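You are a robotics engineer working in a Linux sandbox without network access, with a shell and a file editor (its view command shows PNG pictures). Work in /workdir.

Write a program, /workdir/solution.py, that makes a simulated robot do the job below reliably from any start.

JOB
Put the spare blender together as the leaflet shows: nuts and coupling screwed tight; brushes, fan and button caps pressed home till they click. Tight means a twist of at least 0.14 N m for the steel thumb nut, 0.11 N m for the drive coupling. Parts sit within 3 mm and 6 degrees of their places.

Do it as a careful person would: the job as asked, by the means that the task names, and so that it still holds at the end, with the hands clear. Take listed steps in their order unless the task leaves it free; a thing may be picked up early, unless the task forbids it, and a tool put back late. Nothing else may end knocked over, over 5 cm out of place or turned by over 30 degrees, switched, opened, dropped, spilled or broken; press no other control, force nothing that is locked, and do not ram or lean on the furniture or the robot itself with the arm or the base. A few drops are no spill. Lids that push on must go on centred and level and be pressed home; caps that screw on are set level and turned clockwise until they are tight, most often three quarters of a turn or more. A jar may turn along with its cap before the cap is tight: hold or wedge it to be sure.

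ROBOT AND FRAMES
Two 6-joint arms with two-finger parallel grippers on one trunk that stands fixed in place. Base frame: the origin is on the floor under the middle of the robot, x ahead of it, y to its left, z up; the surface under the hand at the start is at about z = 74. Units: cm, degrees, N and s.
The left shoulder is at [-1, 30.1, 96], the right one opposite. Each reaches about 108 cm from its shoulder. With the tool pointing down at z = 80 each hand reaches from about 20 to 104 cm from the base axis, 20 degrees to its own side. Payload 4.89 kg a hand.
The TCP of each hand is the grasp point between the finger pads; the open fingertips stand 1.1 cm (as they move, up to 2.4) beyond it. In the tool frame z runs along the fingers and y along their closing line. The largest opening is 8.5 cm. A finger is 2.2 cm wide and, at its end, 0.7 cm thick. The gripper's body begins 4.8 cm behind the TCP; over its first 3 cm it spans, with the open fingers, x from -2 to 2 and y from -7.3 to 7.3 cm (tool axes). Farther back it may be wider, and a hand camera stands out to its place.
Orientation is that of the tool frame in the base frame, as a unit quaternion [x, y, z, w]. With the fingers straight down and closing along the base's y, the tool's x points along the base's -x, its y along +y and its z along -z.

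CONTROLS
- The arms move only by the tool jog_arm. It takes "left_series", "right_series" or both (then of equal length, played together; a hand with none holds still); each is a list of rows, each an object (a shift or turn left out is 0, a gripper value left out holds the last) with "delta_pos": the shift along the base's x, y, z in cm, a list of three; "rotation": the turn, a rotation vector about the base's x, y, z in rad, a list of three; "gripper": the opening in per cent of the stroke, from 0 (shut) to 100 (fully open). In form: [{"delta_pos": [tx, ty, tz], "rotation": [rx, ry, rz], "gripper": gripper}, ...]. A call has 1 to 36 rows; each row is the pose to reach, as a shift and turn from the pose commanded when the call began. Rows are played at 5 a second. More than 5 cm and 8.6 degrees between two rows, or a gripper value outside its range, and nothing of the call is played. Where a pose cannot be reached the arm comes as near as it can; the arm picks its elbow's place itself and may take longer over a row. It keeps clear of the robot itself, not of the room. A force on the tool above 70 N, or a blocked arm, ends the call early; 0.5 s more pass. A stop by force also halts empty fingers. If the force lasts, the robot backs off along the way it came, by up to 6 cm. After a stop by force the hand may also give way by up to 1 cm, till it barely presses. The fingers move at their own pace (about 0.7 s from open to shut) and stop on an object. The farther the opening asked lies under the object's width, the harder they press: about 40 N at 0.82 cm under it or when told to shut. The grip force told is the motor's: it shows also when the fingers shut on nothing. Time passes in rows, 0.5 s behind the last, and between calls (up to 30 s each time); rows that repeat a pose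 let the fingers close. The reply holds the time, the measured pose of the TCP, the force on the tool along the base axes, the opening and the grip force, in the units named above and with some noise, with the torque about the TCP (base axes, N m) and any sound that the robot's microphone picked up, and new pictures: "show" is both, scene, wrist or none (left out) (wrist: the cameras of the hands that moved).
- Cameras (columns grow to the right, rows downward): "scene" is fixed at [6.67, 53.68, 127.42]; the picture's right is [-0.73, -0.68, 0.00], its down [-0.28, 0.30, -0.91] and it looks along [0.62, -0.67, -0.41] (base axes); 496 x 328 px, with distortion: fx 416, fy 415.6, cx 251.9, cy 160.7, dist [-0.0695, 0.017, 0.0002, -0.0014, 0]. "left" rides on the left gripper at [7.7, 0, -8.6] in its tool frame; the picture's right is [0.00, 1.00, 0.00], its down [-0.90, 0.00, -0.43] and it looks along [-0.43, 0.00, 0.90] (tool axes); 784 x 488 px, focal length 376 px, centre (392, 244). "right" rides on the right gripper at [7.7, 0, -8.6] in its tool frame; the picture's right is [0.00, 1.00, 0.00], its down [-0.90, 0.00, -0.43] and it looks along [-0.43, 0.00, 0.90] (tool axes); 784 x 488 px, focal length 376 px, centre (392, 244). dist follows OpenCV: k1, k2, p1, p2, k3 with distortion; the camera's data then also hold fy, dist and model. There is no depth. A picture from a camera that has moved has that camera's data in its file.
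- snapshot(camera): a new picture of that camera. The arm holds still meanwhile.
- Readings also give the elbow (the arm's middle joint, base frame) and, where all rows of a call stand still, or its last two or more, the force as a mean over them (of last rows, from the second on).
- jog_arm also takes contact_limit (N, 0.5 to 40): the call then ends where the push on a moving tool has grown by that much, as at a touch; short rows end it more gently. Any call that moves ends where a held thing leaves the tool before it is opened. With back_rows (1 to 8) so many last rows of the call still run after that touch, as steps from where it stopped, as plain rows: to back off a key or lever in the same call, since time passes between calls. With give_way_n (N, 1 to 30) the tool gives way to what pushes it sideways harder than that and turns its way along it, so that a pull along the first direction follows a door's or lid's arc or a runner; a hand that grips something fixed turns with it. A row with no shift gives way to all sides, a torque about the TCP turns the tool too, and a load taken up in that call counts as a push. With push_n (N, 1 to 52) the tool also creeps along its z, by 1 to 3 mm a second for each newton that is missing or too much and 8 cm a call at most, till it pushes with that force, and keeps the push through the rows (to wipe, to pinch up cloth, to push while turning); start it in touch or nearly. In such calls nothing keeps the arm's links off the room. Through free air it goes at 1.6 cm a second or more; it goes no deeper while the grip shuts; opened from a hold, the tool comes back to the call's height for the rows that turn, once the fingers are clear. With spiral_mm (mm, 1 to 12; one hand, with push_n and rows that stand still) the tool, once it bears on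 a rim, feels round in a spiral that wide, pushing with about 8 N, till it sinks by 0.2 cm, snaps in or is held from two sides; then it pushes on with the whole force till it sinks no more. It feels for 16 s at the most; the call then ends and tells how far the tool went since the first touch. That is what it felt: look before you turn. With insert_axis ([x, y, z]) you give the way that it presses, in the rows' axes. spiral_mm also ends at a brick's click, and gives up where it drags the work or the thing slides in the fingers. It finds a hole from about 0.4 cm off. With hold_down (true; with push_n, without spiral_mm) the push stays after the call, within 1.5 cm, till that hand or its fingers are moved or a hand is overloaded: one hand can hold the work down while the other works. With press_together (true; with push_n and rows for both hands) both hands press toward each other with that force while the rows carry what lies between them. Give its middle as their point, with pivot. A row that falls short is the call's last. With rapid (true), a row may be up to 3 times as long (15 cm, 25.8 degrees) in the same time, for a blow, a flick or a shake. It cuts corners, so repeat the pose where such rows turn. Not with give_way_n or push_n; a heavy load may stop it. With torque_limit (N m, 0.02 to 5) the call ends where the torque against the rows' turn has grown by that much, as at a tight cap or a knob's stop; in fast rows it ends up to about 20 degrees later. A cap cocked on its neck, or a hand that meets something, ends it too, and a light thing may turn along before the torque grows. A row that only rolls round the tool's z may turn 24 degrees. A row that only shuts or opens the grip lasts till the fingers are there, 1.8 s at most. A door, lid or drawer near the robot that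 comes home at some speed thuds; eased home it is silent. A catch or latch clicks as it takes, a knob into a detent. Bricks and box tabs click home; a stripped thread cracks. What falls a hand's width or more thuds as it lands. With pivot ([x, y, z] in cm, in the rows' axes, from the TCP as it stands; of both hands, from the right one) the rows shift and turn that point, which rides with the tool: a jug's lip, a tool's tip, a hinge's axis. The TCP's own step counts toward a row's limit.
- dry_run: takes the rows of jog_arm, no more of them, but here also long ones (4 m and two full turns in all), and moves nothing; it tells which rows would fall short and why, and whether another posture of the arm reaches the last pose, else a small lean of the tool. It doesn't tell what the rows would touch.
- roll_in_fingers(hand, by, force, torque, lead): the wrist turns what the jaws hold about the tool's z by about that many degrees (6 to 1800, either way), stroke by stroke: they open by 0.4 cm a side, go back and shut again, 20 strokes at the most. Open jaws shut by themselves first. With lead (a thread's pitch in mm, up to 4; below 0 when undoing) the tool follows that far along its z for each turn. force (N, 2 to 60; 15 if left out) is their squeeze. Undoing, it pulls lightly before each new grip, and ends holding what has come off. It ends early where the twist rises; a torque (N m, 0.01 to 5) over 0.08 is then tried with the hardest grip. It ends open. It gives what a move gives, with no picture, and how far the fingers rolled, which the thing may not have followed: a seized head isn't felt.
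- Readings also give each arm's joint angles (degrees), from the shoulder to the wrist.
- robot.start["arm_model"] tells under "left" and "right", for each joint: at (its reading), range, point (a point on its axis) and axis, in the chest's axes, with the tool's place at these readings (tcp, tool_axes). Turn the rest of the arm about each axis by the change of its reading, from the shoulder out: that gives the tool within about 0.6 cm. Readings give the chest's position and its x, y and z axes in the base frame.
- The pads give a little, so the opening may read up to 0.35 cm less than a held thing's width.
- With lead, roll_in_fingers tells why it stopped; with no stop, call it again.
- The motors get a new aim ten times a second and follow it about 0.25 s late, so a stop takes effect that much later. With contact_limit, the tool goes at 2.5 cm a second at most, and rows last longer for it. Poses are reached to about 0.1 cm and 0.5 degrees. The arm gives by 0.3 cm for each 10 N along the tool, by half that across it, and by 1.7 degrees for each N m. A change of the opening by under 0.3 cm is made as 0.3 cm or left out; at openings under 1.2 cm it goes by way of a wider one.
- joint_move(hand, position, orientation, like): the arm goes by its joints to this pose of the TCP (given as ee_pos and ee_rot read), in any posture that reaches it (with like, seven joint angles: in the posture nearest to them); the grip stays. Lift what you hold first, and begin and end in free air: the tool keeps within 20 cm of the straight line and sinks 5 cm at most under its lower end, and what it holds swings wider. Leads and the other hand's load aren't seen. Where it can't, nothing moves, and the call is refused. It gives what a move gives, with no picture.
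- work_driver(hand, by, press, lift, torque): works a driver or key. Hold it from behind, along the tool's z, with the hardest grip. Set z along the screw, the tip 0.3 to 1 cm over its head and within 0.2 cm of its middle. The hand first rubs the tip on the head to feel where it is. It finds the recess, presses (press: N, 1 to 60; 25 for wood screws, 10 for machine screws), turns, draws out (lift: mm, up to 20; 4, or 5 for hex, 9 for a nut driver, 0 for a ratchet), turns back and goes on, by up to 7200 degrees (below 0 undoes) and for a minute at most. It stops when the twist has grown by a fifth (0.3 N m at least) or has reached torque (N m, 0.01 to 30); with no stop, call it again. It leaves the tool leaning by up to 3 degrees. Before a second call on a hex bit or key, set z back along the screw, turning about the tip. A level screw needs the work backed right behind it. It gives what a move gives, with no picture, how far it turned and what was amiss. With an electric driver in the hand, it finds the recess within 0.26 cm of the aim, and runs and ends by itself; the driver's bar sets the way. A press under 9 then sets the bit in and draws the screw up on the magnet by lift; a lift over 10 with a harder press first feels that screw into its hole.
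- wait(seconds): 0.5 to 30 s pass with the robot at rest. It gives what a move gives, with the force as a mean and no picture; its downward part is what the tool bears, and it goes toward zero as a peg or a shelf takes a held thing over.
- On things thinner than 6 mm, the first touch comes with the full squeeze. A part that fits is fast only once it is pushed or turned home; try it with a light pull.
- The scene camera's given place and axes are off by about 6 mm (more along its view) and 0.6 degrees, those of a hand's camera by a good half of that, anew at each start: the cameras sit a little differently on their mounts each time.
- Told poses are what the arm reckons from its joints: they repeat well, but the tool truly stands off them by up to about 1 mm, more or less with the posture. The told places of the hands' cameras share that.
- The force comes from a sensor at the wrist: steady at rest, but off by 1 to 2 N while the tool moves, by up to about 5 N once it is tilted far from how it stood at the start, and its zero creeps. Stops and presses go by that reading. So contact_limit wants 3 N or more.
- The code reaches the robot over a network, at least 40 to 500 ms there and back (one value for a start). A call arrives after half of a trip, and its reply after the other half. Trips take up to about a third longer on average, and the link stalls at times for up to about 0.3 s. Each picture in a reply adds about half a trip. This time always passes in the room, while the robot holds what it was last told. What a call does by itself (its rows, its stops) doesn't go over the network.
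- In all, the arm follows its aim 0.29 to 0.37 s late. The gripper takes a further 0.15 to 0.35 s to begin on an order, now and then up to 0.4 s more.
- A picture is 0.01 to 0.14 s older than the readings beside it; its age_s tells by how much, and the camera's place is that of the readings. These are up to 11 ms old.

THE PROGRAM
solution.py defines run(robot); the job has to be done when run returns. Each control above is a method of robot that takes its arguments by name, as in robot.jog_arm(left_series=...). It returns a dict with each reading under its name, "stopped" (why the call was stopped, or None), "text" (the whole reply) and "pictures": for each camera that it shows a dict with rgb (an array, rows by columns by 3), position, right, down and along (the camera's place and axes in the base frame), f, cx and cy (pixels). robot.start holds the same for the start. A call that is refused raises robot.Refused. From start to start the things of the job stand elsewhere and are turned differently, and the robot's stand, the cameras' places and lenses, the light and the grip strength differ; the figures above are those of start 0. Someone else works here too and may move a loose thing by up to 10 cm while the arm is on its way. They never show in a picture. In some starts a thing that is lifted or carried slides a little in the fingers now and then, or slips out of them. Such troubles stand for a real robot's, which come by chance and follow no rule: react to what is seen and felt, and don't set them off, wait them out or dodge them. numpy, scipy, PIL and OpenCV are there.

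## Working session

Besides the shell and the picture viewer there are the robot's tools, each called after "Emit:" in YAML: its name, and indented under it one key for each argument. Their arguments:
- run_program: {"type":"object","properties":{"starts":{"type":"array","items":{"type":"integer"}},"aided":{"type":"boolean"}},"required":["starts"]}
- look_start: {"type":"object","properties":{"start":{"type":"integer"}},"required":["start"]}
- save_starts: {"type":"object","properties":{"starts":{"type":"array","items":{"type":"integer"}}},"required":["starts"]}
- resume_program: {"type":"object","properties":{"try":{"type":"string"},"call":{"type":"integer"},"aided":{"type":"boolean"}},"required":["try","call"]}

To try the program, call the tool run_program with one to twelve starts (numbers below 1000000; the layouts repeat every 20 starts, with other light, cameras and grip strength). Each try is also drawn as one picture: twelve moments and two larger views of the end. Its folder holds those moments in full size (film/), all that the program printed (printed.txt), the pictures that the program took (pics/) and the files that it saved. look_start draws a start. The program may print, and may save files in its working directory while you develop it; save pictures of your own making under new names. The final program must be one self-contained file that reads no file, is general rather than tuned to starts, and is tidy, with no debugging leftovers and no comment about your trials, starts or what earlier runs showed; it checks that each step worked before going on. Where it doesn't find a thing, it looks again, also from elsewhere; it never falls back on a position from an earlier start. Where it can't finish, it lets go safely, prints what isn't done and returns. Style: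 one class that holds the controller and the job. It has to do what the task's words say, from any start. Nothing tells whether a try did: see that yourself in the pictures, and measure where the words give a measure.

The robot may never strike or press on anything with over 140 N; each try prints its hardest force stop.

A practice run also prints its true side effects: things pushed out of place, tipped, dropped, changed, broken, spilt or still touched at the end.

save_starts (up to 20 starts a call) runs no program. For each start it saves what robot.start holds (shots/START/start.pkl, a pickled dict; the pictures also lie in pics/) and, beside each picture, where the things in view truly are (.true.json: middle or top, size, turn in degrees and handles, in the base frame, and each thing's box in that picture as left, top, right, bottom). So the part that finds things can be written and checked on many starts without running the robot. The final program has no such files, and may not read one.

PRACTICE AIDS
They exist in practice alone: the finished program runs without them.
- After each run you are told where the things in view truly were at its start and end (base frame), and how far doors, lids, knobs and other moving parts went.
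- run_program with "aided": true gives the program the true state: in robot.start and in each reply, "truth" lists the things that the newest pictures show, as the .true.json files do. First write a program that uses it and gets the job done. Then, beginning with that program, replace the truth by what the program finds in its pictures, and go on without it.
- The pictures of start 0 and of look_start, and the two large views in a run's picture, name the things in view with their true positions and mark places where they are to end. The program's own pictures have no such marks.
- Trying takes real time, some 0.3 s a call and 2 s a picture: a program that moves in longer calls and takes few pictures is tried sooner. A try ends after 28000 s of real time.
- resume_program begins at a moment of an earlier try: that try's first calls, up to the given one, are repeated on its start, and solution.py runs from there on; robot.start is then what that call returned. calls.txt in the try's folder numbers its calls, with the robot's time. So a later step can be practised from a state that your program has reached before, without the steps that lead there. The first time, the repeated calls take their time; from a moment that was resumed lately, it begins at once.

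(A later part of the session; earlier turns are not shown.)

```bash
cd /workdir && cat dev/see.py
```

```text
def part(count=1, period=0, width=0.0, low=0.0, holds=((0, 0, None),), squeeze=1.0, tilts=(0,), offsets=(0,)):
    """Number, the turn after which it looks the same (0: any), and where and how hard the fingers take it."""
    return Record(count=count, period=period, width=width, low=low, holds=holds, squeeze=squeeze, tilts=tilts, offsets=offsets)


KINDS = {
    'deck': part(1, 360, 0.55, 0.8, [(2.2 + 4.15 * np.cos(np.radians(a)), 4.15 * np.sin(np.radians(a)), a + 90)
                                     for a in range(105, 256, 15)]),
    'plate': part(1, 360),
    'housing': part(1, 180, 0.38, 6.7, [(8.11 * j, y, 90) for j in PAIR for y in (-3, 0, 3)]
                    + [(x, 6.81 * j, 0) for j in PAIR for x in (-4, -2, 0, 2, 4)]),
    'motor': part(1, 180, 5.1, 3.9, [(0, 0, yaw) for yaw in range(30, 151, 15)]),
    'block': part(1, 180),
    'board': part(1, 360, 0.2, 3.6, [(0, 0, 90)], tilts=(0, 90, 270)),
    'holder': part(1, 180),
    'fan': part(width=5.4, low=0.15),
    'coupling': part(width=2.98, low=0.25, tilts=(0, 90, 180)),
    'seal': part(width=2.6, low=0.15, squeeze=0.8),
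    **{colour: part(width=2.04, low=0.25, tilts=(0, 90, 180)) for colour in BUTTONS},
    'mount': part(4, width=1.58, low=0.4, squeeze=0.5, tilts=(0, 90)),
    'nut': part(2, width=2.08, low=0.6, tilts=(0, 90, 180)),
    'capacitor': part(width=1.58, low=1.7, squeeze=0.6, tilts=(0, 90, 180)),
    'brush': part(2, width=1.36, low=2.0, tilts=(90, 180), offsets=(0, -0.45, 0.45)),
}


def step(kind, host, at, entry, short=0.0, tight=False, click=False, twist=0.0, guide=None):
    """A part's seat on its host, its way from the first touch to there, how it is made fast and what it goes onto."""
    return Record(kind=kind, host=host, seat=frame(at), entry=entry, short=short, tight=tight or click, click=click, twist=twist, guide=guide)


STEPS = [
    *(step('mount', 'plate', (x, y, 1.53), 2.62, short=0.8) for x, y in STUDS),
    step('motor', 'plate', (2.2, 0, 2.98), 1.2),
    *(step('brush', 'motor', (0, 3.35 * j, 2.26), 1.4, click=True) for j in PAIR),
    step('fan', 'motor', (0, 0, 5.5), 4.85, click=True, guide='shaft'),
    step('capacitor', 'plate', (-5.7, -4.5, 1.6), 1.15),
    step('board', 'plate', (-5.5, 1.6, 1.7), 1.25),
    step('housing', 'plate', (0, 0, 1.6), 11.6),
    step('deck', 'plate', (0, 0, 10.73), 2.6),
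    *(step('nut', 'deck', (x, y, 0.65), 1.42, twist=0.14, guide='rod') for x, y in RODS),
    step('seal', 'deck', (2.2, 0, 0.58), 2.04, tight=True, guide='shaft'),
    step('coupling', 'deck', (2.2, 0, 1.48), 1.14, twist=0.11, guide='shaft'),
    *(step(colour, 'deck', (x, y, 0.75), 0.6, click=True) for colour, (x, y) in BUTTONS.items()),
]
BULKY = ('motor', 'housing', 'deck')
STANDS = {'brush': 'block', 'board': 'holder'}
HANDOVER = frame((62, 0, 101), (0, 0, -45)) @ frame(turn=(12, 0, 0))
LEANS = (0, -15, 15, -30, 30, -45, 45)
AREA = (18, -75), (112, 40)
CELL = 0.25
LEVELS = np.array([0.2, 0.7, 1.3, 2.0, 3.2, 5.3, 9.2])


@lru_cache(None)
def template(kind, tilt):
    """Edge points with their directions, and surface points with their paints, as seen from above."""
    solids, pose = SHAPES[kind], stance(kind, tilt)
    eye, size = np.array([0.01, 0.0, 500.0]), bounds(solids)[1]
    points, ways = outline(solids, carry(inverse(pose), eye), 0.2 + 0.07 * size)
    points, ways = carry(pose, points), ways @ pose[:3, :3].T
    keep = (np.abs(ways[:, 2]) < 0.7) & np.isinf(cast(solids, pose, points, eye[None]))
    spots, paints = patches(solids, pose, eye, 40)
    some = np.random.default_rng(0).permutation(len(spots))[:40]
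    return points[keep], np.arctan2(ways[keep, 1], ways[keep, 0]), spots[some], paints[some]


class Job:
    def __init__(self, robot):
        self.robot = robot
        self.state = dict(robot.start)
        self.mount_error = {hand: np.eye(4) for hand in HANDS}
        self.wood = {}
        self.things = []
        self.decoys = []
        self.plate = None
        self.load = None
        self.clicked = False
        self.scans = 0
        self.wall = self.front = self.leaflet = self.middle = self.border = self.vacant = None

    # ---- pictures ----

    def view_of(self, picture, hand, tool, width):
        told = frame(picture['position'])
        told[:3, :3] = Rotation.from_matrix(np.c_[picture['right'], picture['down'], picture['along']]).as_matrix()
        mixed = cv2.GaussianBlur(picture['rgb'].astype(np.float32), (0, 0), 0.7) @ MIX
        view = Record(hand=hand, told=told, focal=picture['f'], centre=np.array([picture['cx'], picture['cy']]) - 0.5,
                      mixed=mixed, edges=edge_field(mixed), clear=np.full(mixed.shape[:2], 255, np.uint8), held=[])
        for pixels in self.project(view, carry(tool, corners(finger_solids(width)))):
            cv2.fillConvexPoly(view.clear, cv2.convexHull(pixels.clip(-5000, 5000).astype(np.int32)), 0)
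        view.clear = cv2.erode(view.clear, np.ones((9, 9), np.uint8), borderValue=0)
        return view

    def camera(self, view):
        return view.told @ self.mount_error[view.hand]

    def project(self, view, points):
        local = carry(inverse(self.camera(view)), points)
        return local[..., :2] / np.maximum(local[..., 2:], 1e-3) * view.focal + view.centre

    def unhidden(self, view, points, bodies):
        seen = sample(view.clear, self.project(view, points)) > 127
        for solids, pose in [*bodies, *view.held]:
            seen[seen] = np.isinf(cast(solids, pose, points[seen], self.camera(view)[None, :3, 3], 2))
        return seen

    def contour(self, view, bodies, screens=(), spacing=4.0):
        eye = self.camera(view)[:3, 3]
        points, ways = [], []
        for solids, pose in bodies:
            at, way = outline(solids, carry(inverse(pose), eye), spacing * norm(eye - pose[:3, 3]) / view.focal)
            points.append(carry(pose, at))
            ways.append(way @ pose[:3, :3].T)
        points, ways = np.vstack(points), np.vstack(ways)
        keep = norm(np.cross(points - eye, ways), axis=1) > 0.3 * norm(points - eye, axis=1)
        keep[keep] = self.unhidden(view, points[keep], [*bodies, *screens])
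        return points[keep], ways[keep]

    def normals(self, view, points, ways):
        pixels = self.project(view, points)
        along = self.project(view, points + 0.01 * ways) - pixels
        return pixels, along[..., ::-1] * (-1, 1) / (norm(along, axis=-1, keepdims=True) + 1e-12)

    def edge_match(self, view, points, ways, field):
        pixels, normal = self.normals(view, points, ways)
        field = sample(field, pixels)
        return field[..., 0] * (normal[..., 0] ** 2 - normal[..., 1] ** 2) + field[..., 1] * 2 * normal.prod(-1)

    def mark_match(self, views, kind, pose, screens):
        """How well the rims of a thing's holes or the board's black block show; a third where they are turned away."""
        rims = SHAPES[kind].copy()
        rims[:, 7] *= (0, 1, 0) if kind == 'board' else rims[:, 8]
        matches = []
        for view in views:
            eye = carry(inverse(pose), self.camera(view)[:3, 3])
            if kind == 'board' or abs(eye[2]) > 0.28 * norm(eye):
                matches += list(self.edge_match(view, *self.contour(view, [(rims, pose)], screens), view.edges))
        return (sum(matches) + 2) / (len(matches) + 6)

    def paint_match(self, views, solids, pose, screens=()):
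        found = []
        for view in views:
            points, paints = patches(solids, pose, self.camera(view)[:3, 3])
            seen = self.unhidden(view, points, screens)
            shades = shade_of(sample(view.mixed, self.project(view, points[seen]))) - self.wood[view.hand]
            found.append(likeness(shades, paints[seen]))
        found = np.hstack(found)
        return found.sum() / (len(found) + 1)

    def overlap(self, views, kind, pose, screens):
        """How well the shape of a thing covers what is not bare table around it."""
        middle, _, size = bounds(SHAPES[kind])
        line = np.linspace(-size - 0.8, size + 0.8, 26)
        grid = np.array([cell for cell in product(line, line) if norm(cell) < size + 0.8])
        common = either = 0
        for view in views:
            eye = self.camera(view)[:3, 3]
            points = carry(pose, middle) + grid @ np.linalg.svd((carry(pose, middle) - eye)[None])[2][1:]
            points = points[self.unhidden(view, points, ())]
            for solids, place in screens:
                if norm(place[:2, 3] - pose[:2, 3]) < 25:
                    points = points[np.isinf(cast(solids, place, eye[None], 2 * points - eye))]
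            shades = shade_of(sample(view.mixed, self.project(view, points))) - self.wood[view.hand]
            foreign = np.clip(norm(shades[:, 1:] / (0.07, 0.09), axis=1) - 1.5, 0, 1)
            inside = np.isfinite(cast(SHAPES[kind], pose, eye[None], 2 * points - eye))
            common, either = common + (foreign * inside).sum(), either + np.maximum(foreign, inside).sum()
        return (common + 7) / (either + 10)

    @staticmethod
    def nearest_edges(view, pixels, normal, span):
        steps = np.arange(-span - 1.5, span + 1.6, 0.5)
        line = pixels[:, None] + normal[:, None] * steps[:, None]
        across = normal[:, None, ::-1] * (-1, 1)
        profile = sum(sample(view.mixed, line + k * across) for k in (-1, 0, 1)) / 3
        slope = norm(profile[:, 2:] - profile[:, :-2], axis=2)
        strength = slope[:, 1:-1] / (profile[:, 2:-2, 0] + 25)
        peaks = (slope[:, 1:-1] >= slope[:, :-2]) & (slope[:, 1:-1] > slope[:, 2:])
        merit = np.sqrt(strength) * peaks * np.exp(-(steps[2:-2] / span) ** 2)
        index, best = np.arange(len(pixels)), merit.argmax(1)
        before, here, after = (slope[index, best + k] for k in range(3))
        offset = steps[2 + best] + 0.25 * np.clip((before - after) / np.minimum(before - 2 * here + after, -1e-6), -1, 1)
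        return offset, np.clip((strength[index, best] - 0.015) / 0.08, 0, 1) * peaks[index, best]

    def fit(self, views, bodies, pose, doubt, screens=(), spans=(5, 3, 2, 1.5), axes=np.eye(3), calibrate=False):
        """Lays the edges of bodies, given relative to the pose, on those of the views.

        The doubt tells how far the pose may be off along and about the axes."""
        stiffness = 1 / np.r_[doubt, [0.4] * 6 if calibrate else []] ** 2
        total = np.zeros(len(stiffness))
        for number, span in enumerate(spans):
            if number in (0, 2):
                placed = [(solids, pose @ offset) for solids, offset in bodies]
                contours = [self.contour(view, placed, screens) for view in views]
                contours = [(carry(inverse(pose), points), ways @ pose[:3, :3]) for points, ways in contours]
            rows, offsets, weights = [], [], []
            for view, (points, ways) in zip(views, contours):
                points, camera = carry(pose, points), self.camera(view)
                pixels, normal = self.normals(view, points, ways @ pose[:3, :3].T)
                offset, weight = self.nearest_edges(view, pixels, normal, span)
                local = carry(inverse(camera), points)
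                pull = np.c_[normal, -(normal * local[:, :2]).sum(1) / local[:, 2]] * view.focal / local[:, 2:]
                world = pull @ camera[:3, :3].T
                row = [world @ axes, np.radians(np.cross(points - pose[:3, 3], world)) @ axes]
                rows.append(np.hstack(row + [-pull, -np.radians(np.cross(local, pull))] * calibrate))
                offsets.append(offset)
                weights.append(weight / max(1.0, np.sqrt(len(weight) / 20)))
            rows, offsets, weights = np.vstack(rows), np.hstack(offsets), np.hstack(weights)
            step = np.zeros(len(total))
            for scale in np.geomspace(span, max(0.5, span / 5), 6):
                robust = 2 * weights / (1 + ((rows @ step - offsets) / scale) ** 2)
                information = rows.T * robust @ rows + np.diag(stiffness)
                step = np.linalg.solve(information, rows.T @ (robust * offsets) - stiffness * total)
            total += step
            pose = shifted(turned(pose, axes @ step[3:6]), axes @ step[:3])
            if calibrate:
                self.mount_error[views[0].hand] = self.mount_error[views[0].hand] @ frame(step[6:9], step[9:])
        matches = np.hstack([self.edge_match(view, carry(pose, points), ways @ pose[:3, :3].T, view.edges)
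                             for view, (points, ways) in zip(views, contours)])
        return Record(pose=pose, match=matches.sum() / (len(matches) + 3), count=len(matches), change=total,
                      spread=np.sqrt(np.diag(inverse(information))))

    def sweep(self, view, bodies, pose, radius, yaws=(0,), screens=()):
        """The pose on a level grid around the given one whose edges match best."""
        step = max(2.0 * norm(self.camera(view)[:3, 3] - pose[:3, 3]) / view.focal, radius / 12)
        line = np.arange(-int(radius / step), int(radius / step) + 1) * step
        shifts = np.array(list(product(line, line, [0])))
        field = cv2.GaussianBlur(view.edges, (0, 0), 1.5)
        best = -9, pose
        for yaw in yaws:
            trial = turned(pose, (0, 0, yaw))
            points, ways = self.contour(view, [(solids, trial @ offset) for solids, offset in bodies], screens, 6)
            scores = self.edge_match(view, points + shifts[:, None], ways, field).sum(1) / (len(points) + 3)
            if scores.max() > best[0]:
                best = scores.max(), shifted(trial, shifts[scores.argmax()])
        return best[1]

    def chart(self, views, low, high, floor=TABLE):
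        """Top views of the area between two corners, one for each level over the floor: mean edges and shades."""
        shape = tuple(np.ceil((np.array(high) - low) / CELL).astype(int))
        x, y = np.array(low, float)[:, None, None] + CELL * np.indices(shape)
        chart = Record(low=np.array(low, float), shape=shape, x=x, y=y, floor=floor, edges=[], shades=[], maps={},
                       bare=np.zeros(shape))
        for level in LEVELS:
            total = np.zeros((*shape, 6), np.float32)
            plane = np.array([[0, CELL / 2, low[0] - CELL / 4], [CELL / 2, 0, low[1] - CELL / 4], [0, 0, floor + level], [0, 0, 1]])
            for view in views:
                lens = np.array([[view.focal, 0, view.centre[0]], [0, view.focal, view.centre[1]], [0, 0, 1]])
                mixed, clear = (cv2.warpPerspective(image, lens @ inverse(self.camera(view))[:3] @ plane, (2 * shape[1], 2 * shape[0]),
                                                    flags=cv2.INTER_LINEAR | cv2.WARP_INVERSE_MAP)
                                for image in (view.mixed, view.clear))
                edges, mixed, clear = (cv2.resize(image, shape[::-1], interpolation=cv2.INTER_AREA)
                                       for image in (edge_field(mixed), mixed, clear))
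                shade, eye = shade_of(mixed) - self.wood[view.hand], self.camera(view)[:2, 3]
                weight = (clear > 252) / (1 + ((x - eye[0]) ** 2 + (y - eye[1]) ** 2) / 20 ** 2) ** 2
                total += np.dstack([edges, shade, np.ones(shape, np.float32)]) * weight[..., None].astype(np.float32)
                if level == LEVELS[0]:
                    chart.bare = np.maximum(chart.bare, likeness(shade, 0) * (clear > 252))
            total /= total[..., 5:] + 1e-3
            chart.edges.append(cv2.GaussianBlur(total[..., :2], (0, 0), 0.6))
            chart.shades.append(total[..., 2:5])
        return chart

    @staticmethod
    def evidence(chart, level, feature):
        """A chart's map of edges in one of eight directions, or of a paint (features from 8 on), with a border."""
        if (level, feature) not in chart.maps:
            angle = 2 * np.pi * feature / 8
            found = (likeness(chart.shades[level], feature - 8) if feature >= 8
                     else chart.edges[level] @ np.array([np.cos(angle), -np.sin(angle)], np.float32))
            chart.maps[level, feature] = np.pad(found, 48)
        return chart.maps[level, feature]

    def spot(self, chart, kind, tilt, count, allowed=True):
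        """The likeliest poses of a thing on a chart, each with its score."""
        points, angles, spots, paints = template(kind, tilt)
        period = 360 if tilt % 180 else KINDS[kind].period
        yaws = np.arange(0, period, min(15, 45 / bounds(SHAPES[kind])[1] + 0.4)) if period else [0]
        places = np.vstack([points, spots])
        levels = np.abs(places[:, 2:] - LEVELS).argmin(1)
        rows, columns = chart.shape
        best, turns = np.zeros(chart.shape, np.float32), np.zeros(chart.shape)
        for yaw in yaws:
            cells = np.round(carry(spin(yaw), places)[:, :2] / CELL).astype(int) + 48
            features = np.r_[np.round((angles + np.radians(yaw)) * 8 / np.pi).astype(int) % 8, paints + 8]
            sums = np.zeros((2, rows, columns), np.float32)
            for (row, column), level, feature in zip(cells, levels, features):
                sums[int(feature >= 8)] += self.evidence(chart, level, feature)[row:row + rows, column:column + columns]
            score = np.sqrt(sums[0].clip(0) * sums[1] / (len(points) * len(spots))) * allowed
            turns[score > best] = yaw
            np.maximum(best, score, best)
        found = []
        for _ in range(count):
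            cell = np.unravel_index(best.argmax(), best.shape)
            found.append((best[cell], frame((chart.x[cell], chart.y[cell], chart.floor), (0, 0, turns[cell])) @ stance(kind, tilt)))
            best[np.hypot(chart.x - chart.x[cell], chart.y - chart.y[cell]) < 1.2 * bounds(SHAPES[kind])[1] + 0.7] = 0
        return found
```

```bash
cd /workdir && cat dev/find.py && sed -n 283,318p dev/job.py
```

```text
    # ---- finding things ----

    def bodies(self, without=None):
        return [(SHAPES[thing.kind], thing.pose) for thing in self.things if thing is not without and not thing.lost]

    def add(self, kind, pose):
        self.things.append(Record(kind=kind, pose=pose, lost=False, sure=False, fallen=False, seat=False, barred=[]))
        return self.things[-1]

    def examine(self, views, kind, pose, radius, screens=(), depth=0.03):
        """Fits a thing that rests near the pose to the views, of which the first counts most."""
        solids = SHAPES[kind]
        lying = abs(pose[2, 2]) < 0.9
        turn = min(8, 40 / bounds(solids)[1]) if lying or KINDS[kind].period else 0.01
        tilt = 3 if kind == 'board' else 0.1
        middle = frame(carry(pose, bounds(solids)[0]))
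        body = [(solids, inverse(middle) @ pose)]
        if radius:
            middle = self.sweep(views[0], body, middle, radius, (0, -turn / 2, turn / 2) if turn > 1 else (0,), screens)
        if lying and kind == 'board':
            middle, depth = self.fit(views, body, middle, (1, 1, 1, 15, 15, 10), screens, (14, 12, 10, 8, 6)).pose, 0.3
        found = self.fit(views, body, middle, (0.5, 0.5, depth, tilt, tilt, turn), screens)
        found.pose = found.pose @ body[0][1]
        found.paint = self.paint_match(views, solids, found.pose, screens)
        return found

    def best_views(self, views, kind, pose, screens, count=2):
        shown = [len(self.contour(view, [(SHAPES[kind], pose)], screens)[0]) * (1.0 if view.hand == 'right' else 0.7)
                 for view in views]
        order = np.argsort(shown)[::-1]
        return [views[i] for i in order if views[i].hand == views[order[0]].hand][:count]

    @staticmethod
    def other_stances(kind, pose):
        """The other ways in which a thing may stand or lie at the same place."""
        middle, tilts = bounds(SHAPES[kind])[0], KINDS[kind].tilts
        if kind == 'board':
            turns = list(product((0, 180), range(0, 360, 90 if abs(pose[2, 2]) < 0.9 else 180)))[1:]
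            return [pose @ frame(middle, (0, 0, face)) @ frame(turn=(turn, 0, 0)) @ frame(-middle) for face, turn in turns]
        foot = (*carry(pose, middle)[:2], carry(pose, skin(kind))[:, 2].min())
        return [frame(foot, (0, 0, yaw)) @ stance(kind, tilt)
                for tilt in tilts if len(tilts) > 1 for yaw in range(0, 360, 20 if tilt == 90 else 360)]

    def recognise(self, views, kind, seen, screens, bias=1.0):
        """The likeliest of a fit and those in which the thing stands or lies otherwise at the same place."""
        options = [seen] + [self.examine(views, kind, pose, 1.2, screens, 0.1) for pose in self.other_stances(kind, seen.pose)]
        for option in options:
            sunk = max(0, TABLE - 0.25 - carry(option.pose, skin(kind))[:, 2].min())
            option.score = (np.cbrt(option.match * option.paint * self.overlap(views, kind, option.pose, screens))
                            * (0.8 + 0.6 * self.mark_match(views, kind, option.pose, screens)) / (1 + sunk))
        self.log('stances', kind, [(round(float(o.score), 2), round(float(o.match), 2), round(float(o.paint), 2), int(round(o.pose[2, 2])), int(np.degrees(np.arctan2(o.pose[1, 2], o.pose[0, 2])))) for o in [seen] + sorted(options[1:], key=lambda o: -o.score)[:5]])
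        return max(options, key=lambda option: option.score * (bias if option.pose[:3, 2] @ seen.pose[:3, 2] > 0.9 else 1))

    def room_on(self, chart, without=None):
        """How far each cell of the chart lies from the known things that stand on its floor."""
        free, cells = np.ones(chart.shape, np.uint8), np.dstack([chart.x, chart.y, np.full(chart.shape, chart.floor + 0.3)])
        for solids, pose in self.bodies(without):
            near = norm(cells[..., :2] - pose[:2, 3], axis=2) < 2 * bounds(solids)[2]
            free[near] &= distance(solids[solids[:, 8] == 0], carry(inverse(pose), cells[near])) > 0.1
        return cv2.distanceTransform(free, cv2.DIST_L2, 3) * CELL

    def seek(self, views, chart, kind, tilts, count, allowed, host=None):
        """Things of a kind that the views show at allowed cells of the chart beside known things, the surest first."""
        if kind != 'board':
            allowed = allowed & (self.room_on(chart, host) > 0.6 * SHAPES[kind][:, 2:4].max(0).min())
        found, screens = [], self.bodies()
        for tilt in tilts:
            for score, pose in self.spot(chart, kind, tilt, count + 2, allowed):
                if score > 0.12:
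                    seen = self.examine(self.best_views(views, kind, pose, screens), kind, pose, 0.7, screens)
                    seen.score = np.sqrt(score * np.sqrt(max(seen.match, 0) * seen.paint))
                    found.append(seen)
        return sorted(found, key=lambda seen: -seen.score)

    def gauge_wood(self, views):
        for hand in {view.hand for view in views}:
            shades = shade_of(np.vstack([view.mixed[::4, ::4][view.clear[::4, ::4] > 0] for view in views if view.hand == hand]))
            self.wood[hand] = np.median(shades[(shades[:, 1] > 0.08) & (shades[:, 2] > 0.2)], axis=0)

    @staticmethod
    def table_on(chart):
        """The chart's bare wood, and the table that it outlines."""
        bare = cv2.morphologyEx((chart.bare > 0.3).astype(np.uint8), cv2.MORPH_OPEN, np.ones((5, 5), np.uint8))
        largest = max(cv2.findContours(bare, cv2.RETR_EXTERNAL, cv2.CHAIN_APPROX_SIMPLE)[0], key=cv2.contourArea)
        table = cv2.fillConvexPoly(np.zeros_like(bare), cv2.convexHull(largest), 1) > 0
        return (bare > 0) & table, table

    def find_bounds(self, chart, bare):
        """Where the table ends in front, at the wall on the right, and at the foot of the leaflet behind the plate."""
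        row, column = np.round((self.plate.pose[:2, 3] - chart.low) / CELL).astype(int)
        reach = int(14 / CELL)
        across = bare[row - reach:row + reach].mean(0) > 0.15
        along = bare[:, column - reach:column + reach].mean(1) > 0.15
        self.wall = chart.low[1] + CELL * across.argmax() - 0.5
        self.front = chart.low[0] + CELL * along.argmax()
        self.leaflet = chart.low[0] + CELL * (row + reach + np.r_[along[row + reach:], False].argmin())
        self.middle = self.plate.pose[1, 3]
        self.border = 2 * self.middle - self.wall + 1.5

    def on_table(self, chart):
        """The cells of a chart that belong to this job's part of the table."""
        x, y = chart.x, chart.y
        return ((x < self.leaflet) | (np.abs(y - self.middle) > 22)) & (x > self.front) & (y > self.wall) & (y < self.border)

    def may_lie(self, chart, host):
        """The cells of a chart where a thing can have come to rest: on the host, or on table that was bare."""
        if host:
            cells = np.dstack([chart.x, chart.y, np.full(chart.shape, chart.floor - 0.2)])
            return distance(SHAPES[host.kind][:1], carry(inverse(host.pose), cells)) < 0
        return self.on_table(chart) & (sample(self.vacant, np.dstack([chart.y - AREA[0][1], chart.x - AREA[0][0]]) / CELL) > 0)

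    def find_plate(self, views, chart):
        """Finds the plate, after the deck that looks much like it; tells whether both are there."""
        bare, table = self.table_on(chart)
        self.things = []
        for kind in ('deck', 'plate'):
            found = self.seek(views, chart, kind, [0], 1, table)
            if not found or found[0].score < 0.38:
                return False
            self.plate = self.add(kind, found[0].pose)
        self.find_bounds(chart, bare)
        return True

    def find_holder(self, views, board):
        """Finds the holder under a standing board."""
        below = frame((*board[:2, 3], TABLE), (0, 0, turn_of(board)[2]))
        self.things = [thing for thing in self.things if thing.kind != 'holder']
        self.add('holder', self.examine(self.best_views(views, 'holder', below, ()), 'holder', below, 0.7).pose)

    def find_parts(self, views, chart):
        allowed = self.table_on(chart)[1] & self.on_table(chart)
        for kind in (kind for kind in KINDS if kind not in ('deck', 'plate', 'holder')):
            found = self.seek(views, chart, kind, [90 if kind == 'brush' else 0], KINDS[kind].count, allowed)
            self.note(kind, found)
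            for number in range(KINDS[kind].count):
                if number >= len(found) or found[number].score < 0.2:
                    self.add(kind, self.plate.pose).lost = True
                elif self.add(kind, found[number].pose).kind == 'board':
                    self.find_holder(views, found[number].pose)
        self.vacant = cv2.dilate(((chart.bare > 0.2) | (self.room_on(chart) < 2)).astype(np.uint8), np.ones((3, 3), np.uint8))
        self.vacant = cv2.morphologyEx(self.vacant, cv2.MORPH_OPEN, np.ones((11, 11), np.uint8))

    def note(self, kind, found):
        pass
        host.pose = found.pose
        self.show('host', views[0], [(SHAPES[thing.kind], thing.pose) for thing in group])

    def aim(self, plan, host, entry, guide=None):
        """Carries the thing over its place and measures where that is."""
        hand, offset = plan.hand, inverse(host.pose) @ plan.goal
        above, views = raised(plan.goal @ inverse(self.load.hold), entry + (7 if plan.thing.kind == 'fan' else 3)), []
        twice = guide or host.kind == 'holder'
        for pose in ([self.side_view(hand, above, self.load.width, plan.goal[:3, 3])] if twice else []) + [above]:
            self.travel(hand, pose)
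            self.check_grip()
            views.insert(0, self.look(hand))
        if not self.check_hold(views[0]) and host.seat:
            raise RuntimeError(f'the {plan.thing.kind} has slid in the fingers')
        self.locate(views, host)
        goal = host.pose @ offset
        if guide:
            body, tip = [(SHAPES[guide], np.eye(4))], raised(goal, entry)
            found = self.fit(views, body, self.sweep(views[0], body, tip, 0.3), (0.3, 0.3, 0.1, 0.1, 0.1, 0.1))
            self.log('tip', found.pose[:3, 3] - tip[:3, 3], 'match', found.match, found.count)
            self.show('tip', views[0], [(SHAPES[guide], found.pose)])
            if found.match > 0.35:
                goal[:2, 3] = found.pose[:2, 3]
        return goal

    def release(self):
        load = self.load
        load.thing.pose = self.tool(load.hand) @ load.hold
        self.load = None
        self.grip(load.hand, max(load.width + 0.7, 1.4))
        self.nudge(load.hand, (0, 0, 3))

    def height(self, goal):
        """How far the held thing is above the goal."""
        self.check_grip()
        return (self.tool(self.load.hand) @ self.load.hold)[2, 3] - goal[2, 3]
```

```bash
cd /workdir && cat dev/move.py && cat dev/devtail.py dev/x1.py dev/x6.py dev/x7.py dev/x8.py
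```

```text
    # ---- moving ----

    def call(self, name, **arguments):
        try:
            reply = getattr(self.robot, name)(**arguments)
        except self.robot.Refused as refusal:
            raise RuntimeError(f'a move was refused: {refusal}')
        self.state.update(reply)
        heard = ' '.join(line for line in reply['text'].splitlines() if line.startswith('heard'))
        self.clicked |= 'snap' in heard or 'click' in heard
        return reply

    def tool(self, hand):
        pose = frame(self.state[hand + '_ee_pos'])
        pose[:3, :3] = Rotation.from_quat(self.state[hand + '_ee_rot']).as_matrix()
        return pose

    def width(self, hand):
        return self.state[hand + '_width']

    def load_of(self, hand):
        return self.load if self.load and self.load.hand == hand else None

    def look(self, hand):
        picture = self.call('snapshot', camera=hand)['pictures'][hand]
        view = self.view_of(picture, hand, self.tool(hand), self.width(hand))
        if self.load_of(hand):
            view.held = [(SHAPES[self.load.thing.kind], self.tool(hand) @ self.load.hold)]
        return view

    def jog(self, hand, shifts, turns=None, opening=None, **options):
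        rows = [{'delta_pos': [float(value) for value in shift]} for shift in shifts]
        for row, turn in zip(rows, turns or ()):
            row['rotation'] = np.radians(turn).tolist()
        if opening is not None:
            rows[0]['gripper'] = float(np.clip(opening / 0.085, 0, 100))
        return self.call('jog_arm', **{hand + '_series': rows}, **options)

    def follow(self, hand, path, opening=None, **options):
        for first in range(0, len(path), 36):
            start, poses = self.tool(hand), path[first:first + 36]
            reply = self.jog(hand, [pose[:3, 3] - start[:3, 3] for pose in poses],
                             [turn_of(pose[:3, :3] @ start[:3, :3].T) for pose in poses], opening, **options)
            if reply['stopped']:
                raise RuntimeError(f'the {hand} hand was stopped on its way')
        if norm(self.tool(hand)[:3, 3] - path[-1][:3, 3]) > 1:
            raise RuntimeError(f'the {hand} hand fell short')

    def glide(self, hand, goal, opening=None, step=4.0, **options):
        self.follow(hand, route(hand, self.tool(hand), goal, step) + [goal], opening, **options)

    def nudge(self, hand, shift, step=1.0, **options):
        """A straight move from the commanded pose; tells why it was stopped, if it was."""
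        count = int(np.clip(np.ceil(norm(shift) / step), 1, 36))
        return self.jog(hand, np.outer(np.arange(1, count + 1) / count, shift), **options)['stopped']

    def settle(self, hand, goal):
        for gain in (0.7, 0.5, 0.5, 0.5, 0.5, 0.5):
            tool = self.tool(hand)
            shift, turn = goal[:3, 3] - tool[:3, 3], turn_of(goal[:3, :3] @ tool[:3, :3].T)
            if norm(shift[:2]) < 0.035 and abs(shift[2]) < 0.07 and norm(turn) < 0.4:
                break
            self.jog(hand, [gain * shift] * 2, [gain * turn] * 2)

    def grip(self, hand, opening):
        self.jog(hand, np.zeros((3, 3)), opening=opening)

    def gaps(self, hand, tool, width, skip=None, load=None):
        """The arm's posture and what room the hand has: to the wall, to the leaflet, then to the table and all else."""
        arm = posture(hand, tool)
        if not arm:
            return None, np.zeros(4)
        solids = hand_solids(width)
        outer = carry(tool, corners(solids).reshape(-1, 3))
        if load:
            outer = np.vstack([outer, carry(tool @ load.hold, skin(load.thing.kind))])
        x, y, z, radius = np.vstack([np.c_[outer, np.zeros(len(outer))], arm.balls + (0, 0, 0, 1)]).T
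        beside = np.abs(y - self.middle) - 22
        gaps = [(y - radius - self.wall).min(),
                (np.max([0.88 * (self.leaflet - x) + 0.47 * (z - TABLE), beside, z - TABLE - 27], axis=0) - radius).min(),
                (z - radius).min() - TABLE, max((np.maximum(self.border + 1 - y, z - TABLE - 8) - radius).min(), 0.3)]
        for thing in self.things:
            if thing is skip or thing.lost or norm(thing.pose[:2, 3] - tool[:2, 3]) > 36:
                continue
            points = carry(thing.pose, skin(thing.kind))
            local = carry(inverse(tool), points)
            near = (np.abs(local - (2.2, 0, -8)) < (10, 10, 13)).all(1)
            gaps.append(distance(solids, local[near]).min(initial=9))
            if tool[2, 2] > -0.97:
                gaps.append((norm(points[::3, None] - arm.balls[:, :3], axis=2) - arm.balls[:, 3]).min() - 1)
            if load:
                local, shape = carry(inverse(load.hold), local), SHAPES[load.thing.kind]
                middle, _, size = bounds(shape)
                gaps.append(distance(shape[shape[:, 8] == 0], local[norm(local - middle, axis=1) < size + 2]).min(initial=9))
        return arm, np.array(gaps)

    def strain(self, hand, tool, width, skip=None):
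        """How awkward a pose of the hand is; infinite where it is out of reach or touches anything."""
        if tool[2, 2] > -0.45 or not posture(hand, raised(tool, 9)):
            return np.inf
        if hand == 'left' and min(norm(carry(tool, [(0, 0, 0), (0, 0, -24)])[:, :2] - self.berth('right')[:2, 3], axis=1)) < 30:
            return np.inf
        arm, gaps = self.gaps(hand, tool, width, skip)
        if not arm or not 14 < arm.bend < 150 or abs(arm.skew) > 60 or abs(arm.roll) > 168 or gaps[0] < 0.5 or gaps.min() < 0.08:
            return np.inf
        return (10 * np.exp(-np.r_[gaps[1], gaps[3:]] / 0.4).sum() + 3 * np.exp(-gaps[0] / 3) + 2 * np.exp(-arm.bend / 25)
                + 0.4 * (arm.roll / 180) ** 4 + 4 * (1 + tool[2, 2]) + 3 * (hand == 'left'))

    def overpass(self, hand, stops, width):
        """A way over the stops that clears all below, with a load kept low; and how many of its poses can't be taken."""
        load = self.load_of(hand)

        def room(pose):
            return self.gaps(hand, pose, width, load and load.thing, load)

        path, heights = stops[:1] + [pose for pair in zip(stops, stops[1:]) for pose in route(hand, *pair, 3.2)], []
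        beside = min(1.3, *(room(pose)[1][1] - 0.1 for pose in (path[0], path[-1])))
        for pose in path:
            least = max(0, TABLE + 14 - pose[2, 3]) if not load and posture(hand, raised(pose, TABLE + 17 - pose[2, 3])) else 0
            for lift in np.arange(least, least + 25):
                gaps = room(raised(pose, lift))[1]
                if gaps[1] >= beside and gaps[2:].min() >= 1.3:
                    break
            heights.append(pose[2, 3] + lift)
        apart = np.abs(np.subtract.outer(np.arange(len(path)), np.arange(len(path))))
        heights = (np.array(heights) - 2.5 * (apart - 1).clip(0)).max(1)
        over = [raised(pose, height - pose[2, 3]) for pose, height in zip(path, heights)]
        return over, sum(not arm or arm.bend < 5 or gaps[0] < 0.3 for arm, gaps in map(room, over))

    def travel(self, hand, goal, opening=None):
        """Takes the hand to the goal; nearer to the robot and farther from the wall where the straight way won't do."""
        start, width = self.tool(hand), max(self.width(hand), opening or 0)
        way, faults = self.overpass(hand, [start, goal], width)
        for limit in (80, 72, 64, 56):
            if faults:
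                stops = [shifted(pose, (min(0, limit - pose[0, 3]), max(0, self.wall + 22 - pose[1, 3]), 0)) for pose in (start, goal)]
                way, faults = min((way, faults), self.overpass(hand, [start, *stops, goal], width), key=lambda pair: pair[1])
                self.log('NOTE via', limit, faults)
        self.follow(hand, between(start, way[0], 3.0) + way + between(way[-1], goal, 2.5) + [goal], opening)

    def berth(self, hand):
        return pointing((42, 45 if hand == 'left' else self.wall + 25, 108))

    def park(self, hand):
        if norm(self.tool(hand)[:3, 3] - self.berth(hand)[:3, 3]) > 2:
            self.travel(hand, self.berth(hand))

    # ---- planning ----

    @staticmethod
    def edge_grasps(pose, leans):
        """Ways to take the board by its side edges when it lies back up: the pads level and no lower than the table."""
        face = pose @ frame(bounds(SHAPES['board'])[0], (0, 90, 0))
        slant = np.clip(np.arctan2(face[2, 1], face[2, 2]), -0.28, 0.28)
        face, width, found = face @ frame(turn=(-np.degrees(slant), 0, 0)), 6 * np.cos(slant) + 0.2 * np.sin(abs(slant)), []
        for lean, half, along in product(leans, (0, 180), (1.0, 1.8)):
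            tool = face @ spin(half) @ pinch((np.sign(lean) * along, 0, -0.6 - 3 * np.sin(abs(slant))), 0, lean, width)
            pads = carry(tool, [(1.1 * i, (width / 2 + 0.7) * j, reach_of_tips(width)) for i in PAIR for j in PAIR])
            back = max(0, TABLE - 0.03 - pads[:, 2].min()) / max(face[2, 2], 0.1)
            if back < 0.65:
                found.append((shifted(tool, back * face[:3, 2]), width))
        return found

    def grasps(self, kind, pose, leans):
        """Ways to take a resting thing: the tool's pose and the width between the pads."""
        spec, (middle, across, _) = KINDS[kind], bounds(SHAPES[kind])
        height, found = 2 * middle[2], []
        if abs(pose[2, 2]) > 0.9:
            standing = pose if pose[2, 2] > 0 else pose @ frame((0, 0, height), (180, 0, 0))
            for (x, y, way), lean, offset in product(spec.holds, leans, spec.offsets):
                for yaw in range(0, 360, 12) if way is None else (way, way + 180):
                    aside = frame((np.sign(lean) * (1.7 - across) if pose[2, 2] < 0 else offset, 0, 0))
                    found.append((standing @ frame((x, y, spec.low), (0, 0, yaw)) @ aside
                                  @ pinch((0, 0, 0), 0, lean, spec.width), spec.width))
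        elif kind == 'board' and pose[2, 0] > 0:
            found = self.edge_grasps(pose, leans)
        elif kind == 'board':
            for lean, half in product(leans, (0, 180)):
                block = pose @ frame((-0.35, 1.58, 2.6 if lean else 2.15), (0, -90, 0))
                found.append((block @ spin(half) @ pinch((0, 0, 0), 0, lean, 1.6), 1.6))
        else:
            heading = np.degrees(np.arctan2(pose[1, 2], pose[0, 2]))
            for lean, half in product(leans, (0, 180)):
                neck = max(1.7, height - 0.43) if abs(lean) > 40 else max(height - 0.7, height / 2)
                found.append((pinch(carry(pose, (0, 0, neck)) - (0, 0, across - 0.13), heading + half, lean, spec.width), spec.width))
                if abs(lean) < 40:
                    found.append((pinch(carry(pose, middle) - (0, 0, across - 0.15), heading + half + 90, lean, height), height))
        return found

    def best_goal(self, hand, thing, hold, width, goals, cache=None):
        """Among poses for a held thing the one that suits the hand best, with its strain."""
        cache, best = {} if cache is None else cache, (np.inf, None)
        for goal in goals:
            tool = goal @ inverse(hold)
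            key = hand, (np.round(tool, 1) + 0.0).tobytes()
            if key not in cache:
                cache[key] = self.strain(hand, tool, max(width + 0.7, 1.4), thing)
            if cache[key] < best[0]:
                best = cache[key], goal
        return best

    def plan(self, thing, pose, goals, leans, hands):
        """The best way to take a thing from a pose to one of the goals; None if there is none."""
        picks = []
        for hand, (tool, width) in product(hands, self.grasps(thing.kind, pose, leans)):
            hold = inverse(tool) @ pose
            if (goals[0] @ inverse(hold))[2, 2] < -0.45:
                lever = norm(carry(hold, bounds(SHAPES[thing.kind])[0])[:2])
                barred = sum((tool[:3, 1] @ way) ** 4 for way in thing.barred)
                picks.append((self.strain(hand, tool, width + 1.4, thing) + 0.3 * lever + 5 * barred, hand, hold, width))
        best, cache = None, {}
        for strain, hand, hold, width in sorted(picks, key=lambda pick: pick[0]):
            if strain >= (best.strain if best else np.inf):
                break
            more, goal = self.best_goal(hand, thing, hold, width, goals, cache)
            if strain + more < (best.strain if best else np.inf):
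                best = Record(strain=strain + more, hand=hand, thing=thing, hold=hold, width=width, goals=goals, goal=goal)
        return best

    def resting_places(self, thing, tilt):
        """Sets of poses in which a thing can be set down within easy reach, the nearest first."""
        yaws = [spin(yaw) for yaw in range(0, 360, 360 if thing.kind == 'board' else 12)]
        if thing.kind in STANDS and not tilt:
            stand = self.find(STANDS[thing.kind])
            for y in (-2.4, 2.4) if thing.kind == 'brush' else (0,):
                hole = stand.pose @ frame((0, y, SHAPES[stand.kind][0, 6] - 0.7))
                if self.room_at(hole[None, :2, 3], thing, stand) > 1:
                    yield [hole @ yaw for yaw in yaws]
            return
        across = bounds(SHAPES[thing.kind])[1]
        spots = np.array(list(product(np.arange(max(self.front + across + 8, 38), self.leaflet - across - 3),
                                      np.arange(self.wall + 20, self.border - across - 3))))
        room = self.room_at(spots, thing) - across
        remote = (3 * norm(spots - HANDOVER[:2, 3], axis=1) if thing.kind == 'board'
                  else norm(spots - thing.pose[:2, 3], axis=1) + np.abs(spots[:, 1] - self.middle))
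        merit, floor = np.minimum(room, 6) - 0.05 * remote, TABLE + 1.4 * (tilt == 270)
        for _ in range(5 if tilt in KINDS[thing.kind].tilts else 0):
            spot = spots[merit.argmax()]
            for heading in range(0, 360, 45 if tilt % 180 else 360) if room[merit.argmax()] > 1.5 else ():
                yield [frame((*spot, floor), (0, 0, heading)) @ stance(thing.kind, tilt) @ yaw for yaw in yaws]
            merit[norm(spots - spot, axis=1) < 8] = -np.inf

    def room_at(self, spots, *without):
        points = np.vstack([carry(thing.pose, skin(thing.kind))[:, :2] for thing in self.things
                            if not thing.lost and not any(thing is other for other in without)])
        return cKDTree(points).query(spots)[0]

    def way_out(self, thing):
        """The level shift that takes a thing farthest from its neighbours without running into them."""
        points = carry(thing.pose, skin(thing.kind))
        others = [(solids[solids[:, 8] == 0], inverse(pose)) for solids, pose in self.bodies(thing)]

        def merit(way):
            room = [min(distance(solids, carry(back, points + share * way)).min() for solids, back in others)
                    for share in (0.25, 0.5, 0.75, 1)]
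            return min(room[-1], 4) + 5 * min(*room, 0.2) - 0.1 * norm((points.mean(0) + way - HANDOVER[:3, 3])[:2])

        return max((carry(spin(bearing), (length, 0, 0)) for bearing in range(0, 360, 15) for length in (3, 6)), key=merit)

    def board_move(self, board, goals):
        """The next move of the board. Where it lies flat, the left hand is to hand it over: that move has no goals."""
        if abs(board.pose[2, 2]) > 0.9:
            return self.plan(board, board.pose, goals, (0,), ['right']) or self.plan(board, board.pose, goals, LEANS, ['right'])
        plan = self.plan(board, board.pose, [board.pose], (0,), ['left'])
        if plan:
            plan.goals = None
        for places in () if plan else self.resting_places(board, 270 if board.pose[2, 0] > 0 else 90):
            if not plan and self.plan(board, places[0], places, (0,), ['left']):
                plan = self.plan(board, board.pose, places, LEANS, HANDS)
        return plan

    def next_move(self, thing, goals):
        """The move that takes a thing to one of the goals, or else to a place from which it can go on."""
        if thing.kind == 'board':
            return self.board_move(thing, goals)
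        best = self.plan(thing, thing.pose, goals, (0,), ['right'])
        if best and best.strain < 6:
            return best
        stands = list(self.resting_places(thing, 0))
        for places in stands:
            for hand in HANDS:
                first = self.plan(thing, thing.pose, places, LEANS, [hand])
                then = first and self.plan(thing, first.goal, goals, (0,), ['right'])
                if then:
                    first.strain += then.strain + 4
                    if not best or first.strain < best.strain:
                        best = first
                    break
            if best and best.strain < 14:
                break
        if best:
            return best
        useful = stands[:2]
        for tilt in (90, 180):
            onward = useful[:8]
            for places in self.resting_places(thing, tilt):
                if any(self.plan(thing, places[0], target, LEANS, ['right']) for target in onward):
                    useful.append(places)
                    first = self.plan(thing, thing.pose, places, LEANS, HANDS)
                    if first:
                        first.strain += tilt / 2
                        return first
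        return None


import pickle, time, os, traceback
np.set_printoptions(precision=2, suppress=True, linewidth=250)
LOG=open('log.txt','w',buffering=1)
def say(*a): print(*a,file=LOG)
class Dev(Job):
    scans=0; n=0; k=0; truth=None
    def call(s,name,**a):
        r=super().call(name,**a); s.n+=1
        if r.get('truth'): s.truth=r['truth']
        extra=[l for l in r['text'].split('\n') if l and not l.startswith(('time:','left_','right_','chest','taken','stops so far','left joints','right joints','truth'))]
        if extra or r['stopped']: say('   #%d'%s.n,name,' | '.join(extra)[:330].replace('the force on the tool changed by as much as was asked; the commanded pose now lies on the row\'s line, as far along as the tool got','touch').replace('; the commanded pose is now the measured one','').replace(' (right hand)',''))
        return r
    def log(s,*a):
        say(*[('%.2f'%x if isinstance(x,(float,np.floating)) else x) for x in a], *(['#%d t %.0f'%(s.n,s.state['time'])] if a[0] in ('!!!!','plan','SLID') else []))
        if a[0] in ('placed','search') and s.truth:
            word={'board':'circuit','mount':'rubber mount'}.get(a[1],a[1])
            say('   TRUTH',[(t['centre'],t.get('tilt',0),t['yaw']) for t in s.truth if word in t['name'] and 'stand' not in t['name']])
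    def note(s,kind,found): say('  ',kind,[('%.2f'%f.score,tuple(f.pose[:2,3].round(1).tolist())) for f in found[:KINDS[kind].count+1]])
    def show(s,name,view,bodies,zoom=2):
        im=cv2.resize((view.mixed@UNMIX)[:,:,::-1].clip(0,255).astype('u1'),None,fx=zoom,fy=zoom,interpolation=cv2.INTER_CUBIC)
        if bodies:
            p,w=s.contour(view,bodies)
            for u in np.round((s.project(view,p)+.5)*zoom-.5).astype(int): cv2.circle(im,(int(u[0]),int(u[1])),1,(0,255,0),-1)
        cv2.imwrite('%03d_%s.jpg'%(s.n,name),im,[1,80])
    def look(s,hand):
        v=super().look(hand)
        pickle.dump(dict(hand=hand,tool=s.tool(hand),width=s.width(hand),told=v.told,held=v.held,truth=s.truth),open('v_%03d.pkl'%s.n,'wb'))
        return v
    def F(s,h='right'): return np.array(s.state[h+'_wrist_force'])
    def rep(s,h,tag,ref=None):
        p=s.tool(h)[:3,3]-(0 if ref is None else ref[:3,3])
        say('  ',tag,'#%d'%s.n,'p',p,'F',s.F(h),'T',s.state[h+'_torque'],'w',s.width(h),'g',s.state[h+'_grip_force'])
    def keep(s,**more):
        d={k:v for k,v in s.__dict__.items() if k not in('robot','state')}; d.update(more)
        pickle.dump(d,open('ck_%d.pkl'%s.n,'wb')); say('== checkpoint',s.n,'t',s.state['time'],'cpu %.0f'%time.process_time())
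    def complete(s,step):
        s.k=[x is step for x in STEPS].index(True); s.keep(); say('#### step',s.k,step.kind); return super().complete(step)
    def search(s,thing):
        s.keep(); return super().search(thing)
    def back(s,path):
        import glob
        s.__dict__.update(pickle.load(open(glob.glob('/workdir/runs/'+path)[0],'rb')))
        for t in s.things: t.fallen=getattr(t,'fallen',False); t.barred=getattr(t,'barred',[])
def upto(j,n):
    try:
        while j.k<n:
            j.complete(STEPS[j.k]); j.k+=1
        j.park('right'); print('done')
    except Exception as e:
        say(traceback.format_exc()); print('FAILED at',j.k,repr(e))
def run(robot):
    j=Dev(robot)
    try: j.run()
    except Exception as e: say(traceback.format_exc()); print('CRASH',repr(e))
def run(robot):
    j=Dev(robot); j.survey(); j.keep()
    S=int(os.getcwd().split('start')[-1]); rng=np.random.default_rng(S)
    for kind in ['board','red','board','mount','nut','board']:
        kind=str(kind); st=STEPS[9] if kind=='board' else step(kind,'plate',(2.2,0,6),1); say('#### step 0',kind); j.keep()
        try:
            for attempt in range(5):
                try:
                    j.recover(); plan=j.fetch(st); break
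                except RuntimeError as e: j.log('!!!!',e)
            else: raise RuntimeError('gave up first')
            t=plan.thing
            start=j.tool('right'); j.travel('right',raised(start,rng.choice([0,3,7])))
            start=j.tool('right'); way=j.plate.pose[:3,3]-start[:3,3]; way[2]=0; way*=min(6,max(norm(way)-17,1))/norm(way); way=way if kind!='board' else carry(spin(rng.uniform(-70,70)),way)
            path,_=j.overpass('right',[start,shifted(start,way)],plan.width+1)
            j.follow('right',between(start,path[0],2)+path[:1]*2)
            j.jog('right',[0*way,0*way,way*.33,way*.66,way],opening=plan.width+1)
            j.grip('right',max(plan.width-1,0))
            say('NOTE dropped',kind,'from',(j.tool('right')@j.load.hold)[:3,3])
            for attempt in range(5):
                try:
                    j.recover(); plan=j.fetch(st); break
                except RuntimeError as e: j.log('!!!!',e)
            else: raise RuntimeError('gave up')
            say('NOTE OK',kind,'same' if plan.thing is t else 'other',plan.thing.pose[:3,3]); j.look('right')
            word={'mount':'rubber mount','board':'circuit'}.get(kind,kind)
            say('NOTE TRUTH held',[(x['centre'],x.get('tilt',0)) for x in j.truth if word in x['name']],'est',carry(j.tool('right')@j.load.hold,bounds(SHAPES[kind])[0]))
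            j.recover(); j.look('right'); j.log('placed',kind)
        except Exception as e:
            say('NOTE FAIL',kind,repr(e)); say(traceback.format_exc()); j.keep()
            j.things=[x for x in j.things if not x.lost]
            try: j.recover()
            except Exception: j.let_go()
    j.withdraw()
def run(robot):
    S=int(os.getcwd().split('start')[-1].split('_')[0]) if 'start' in os.getcwd() else 0
    j=Dev(robot); j.back(CK); upto(j,UPTO)
CK='023_start40/ck_380.pkl'; UPTO=10
def run(robot):
    j=Dev(robot); j.back(CK); st=STEPS[9] if KIND=='board' else step(KIND,'plate',(2.2,0,6),1)
    try:
        for attempt in range(6):
            try:
                j.recover(); plan=j.fetch(st); break
            except RuntimeError as e: j.log('!!!!',e)
        else: raise RuntimeError('gave up')
        say('NOTE OK',plan.thing.pose[:3,3]); j.look('right'); j.keep()
        j.recover(); j.look('right'); j.log('placed',KIND)
        j.withdraw()
    except Exception as e:
        say('NOTE FAIL',repr(e)); say(traceback.format_exc()); j.keep(); print('FAIL',repr(e))
CK='028_start41/ck_76.pkl'; KIND='board'
```

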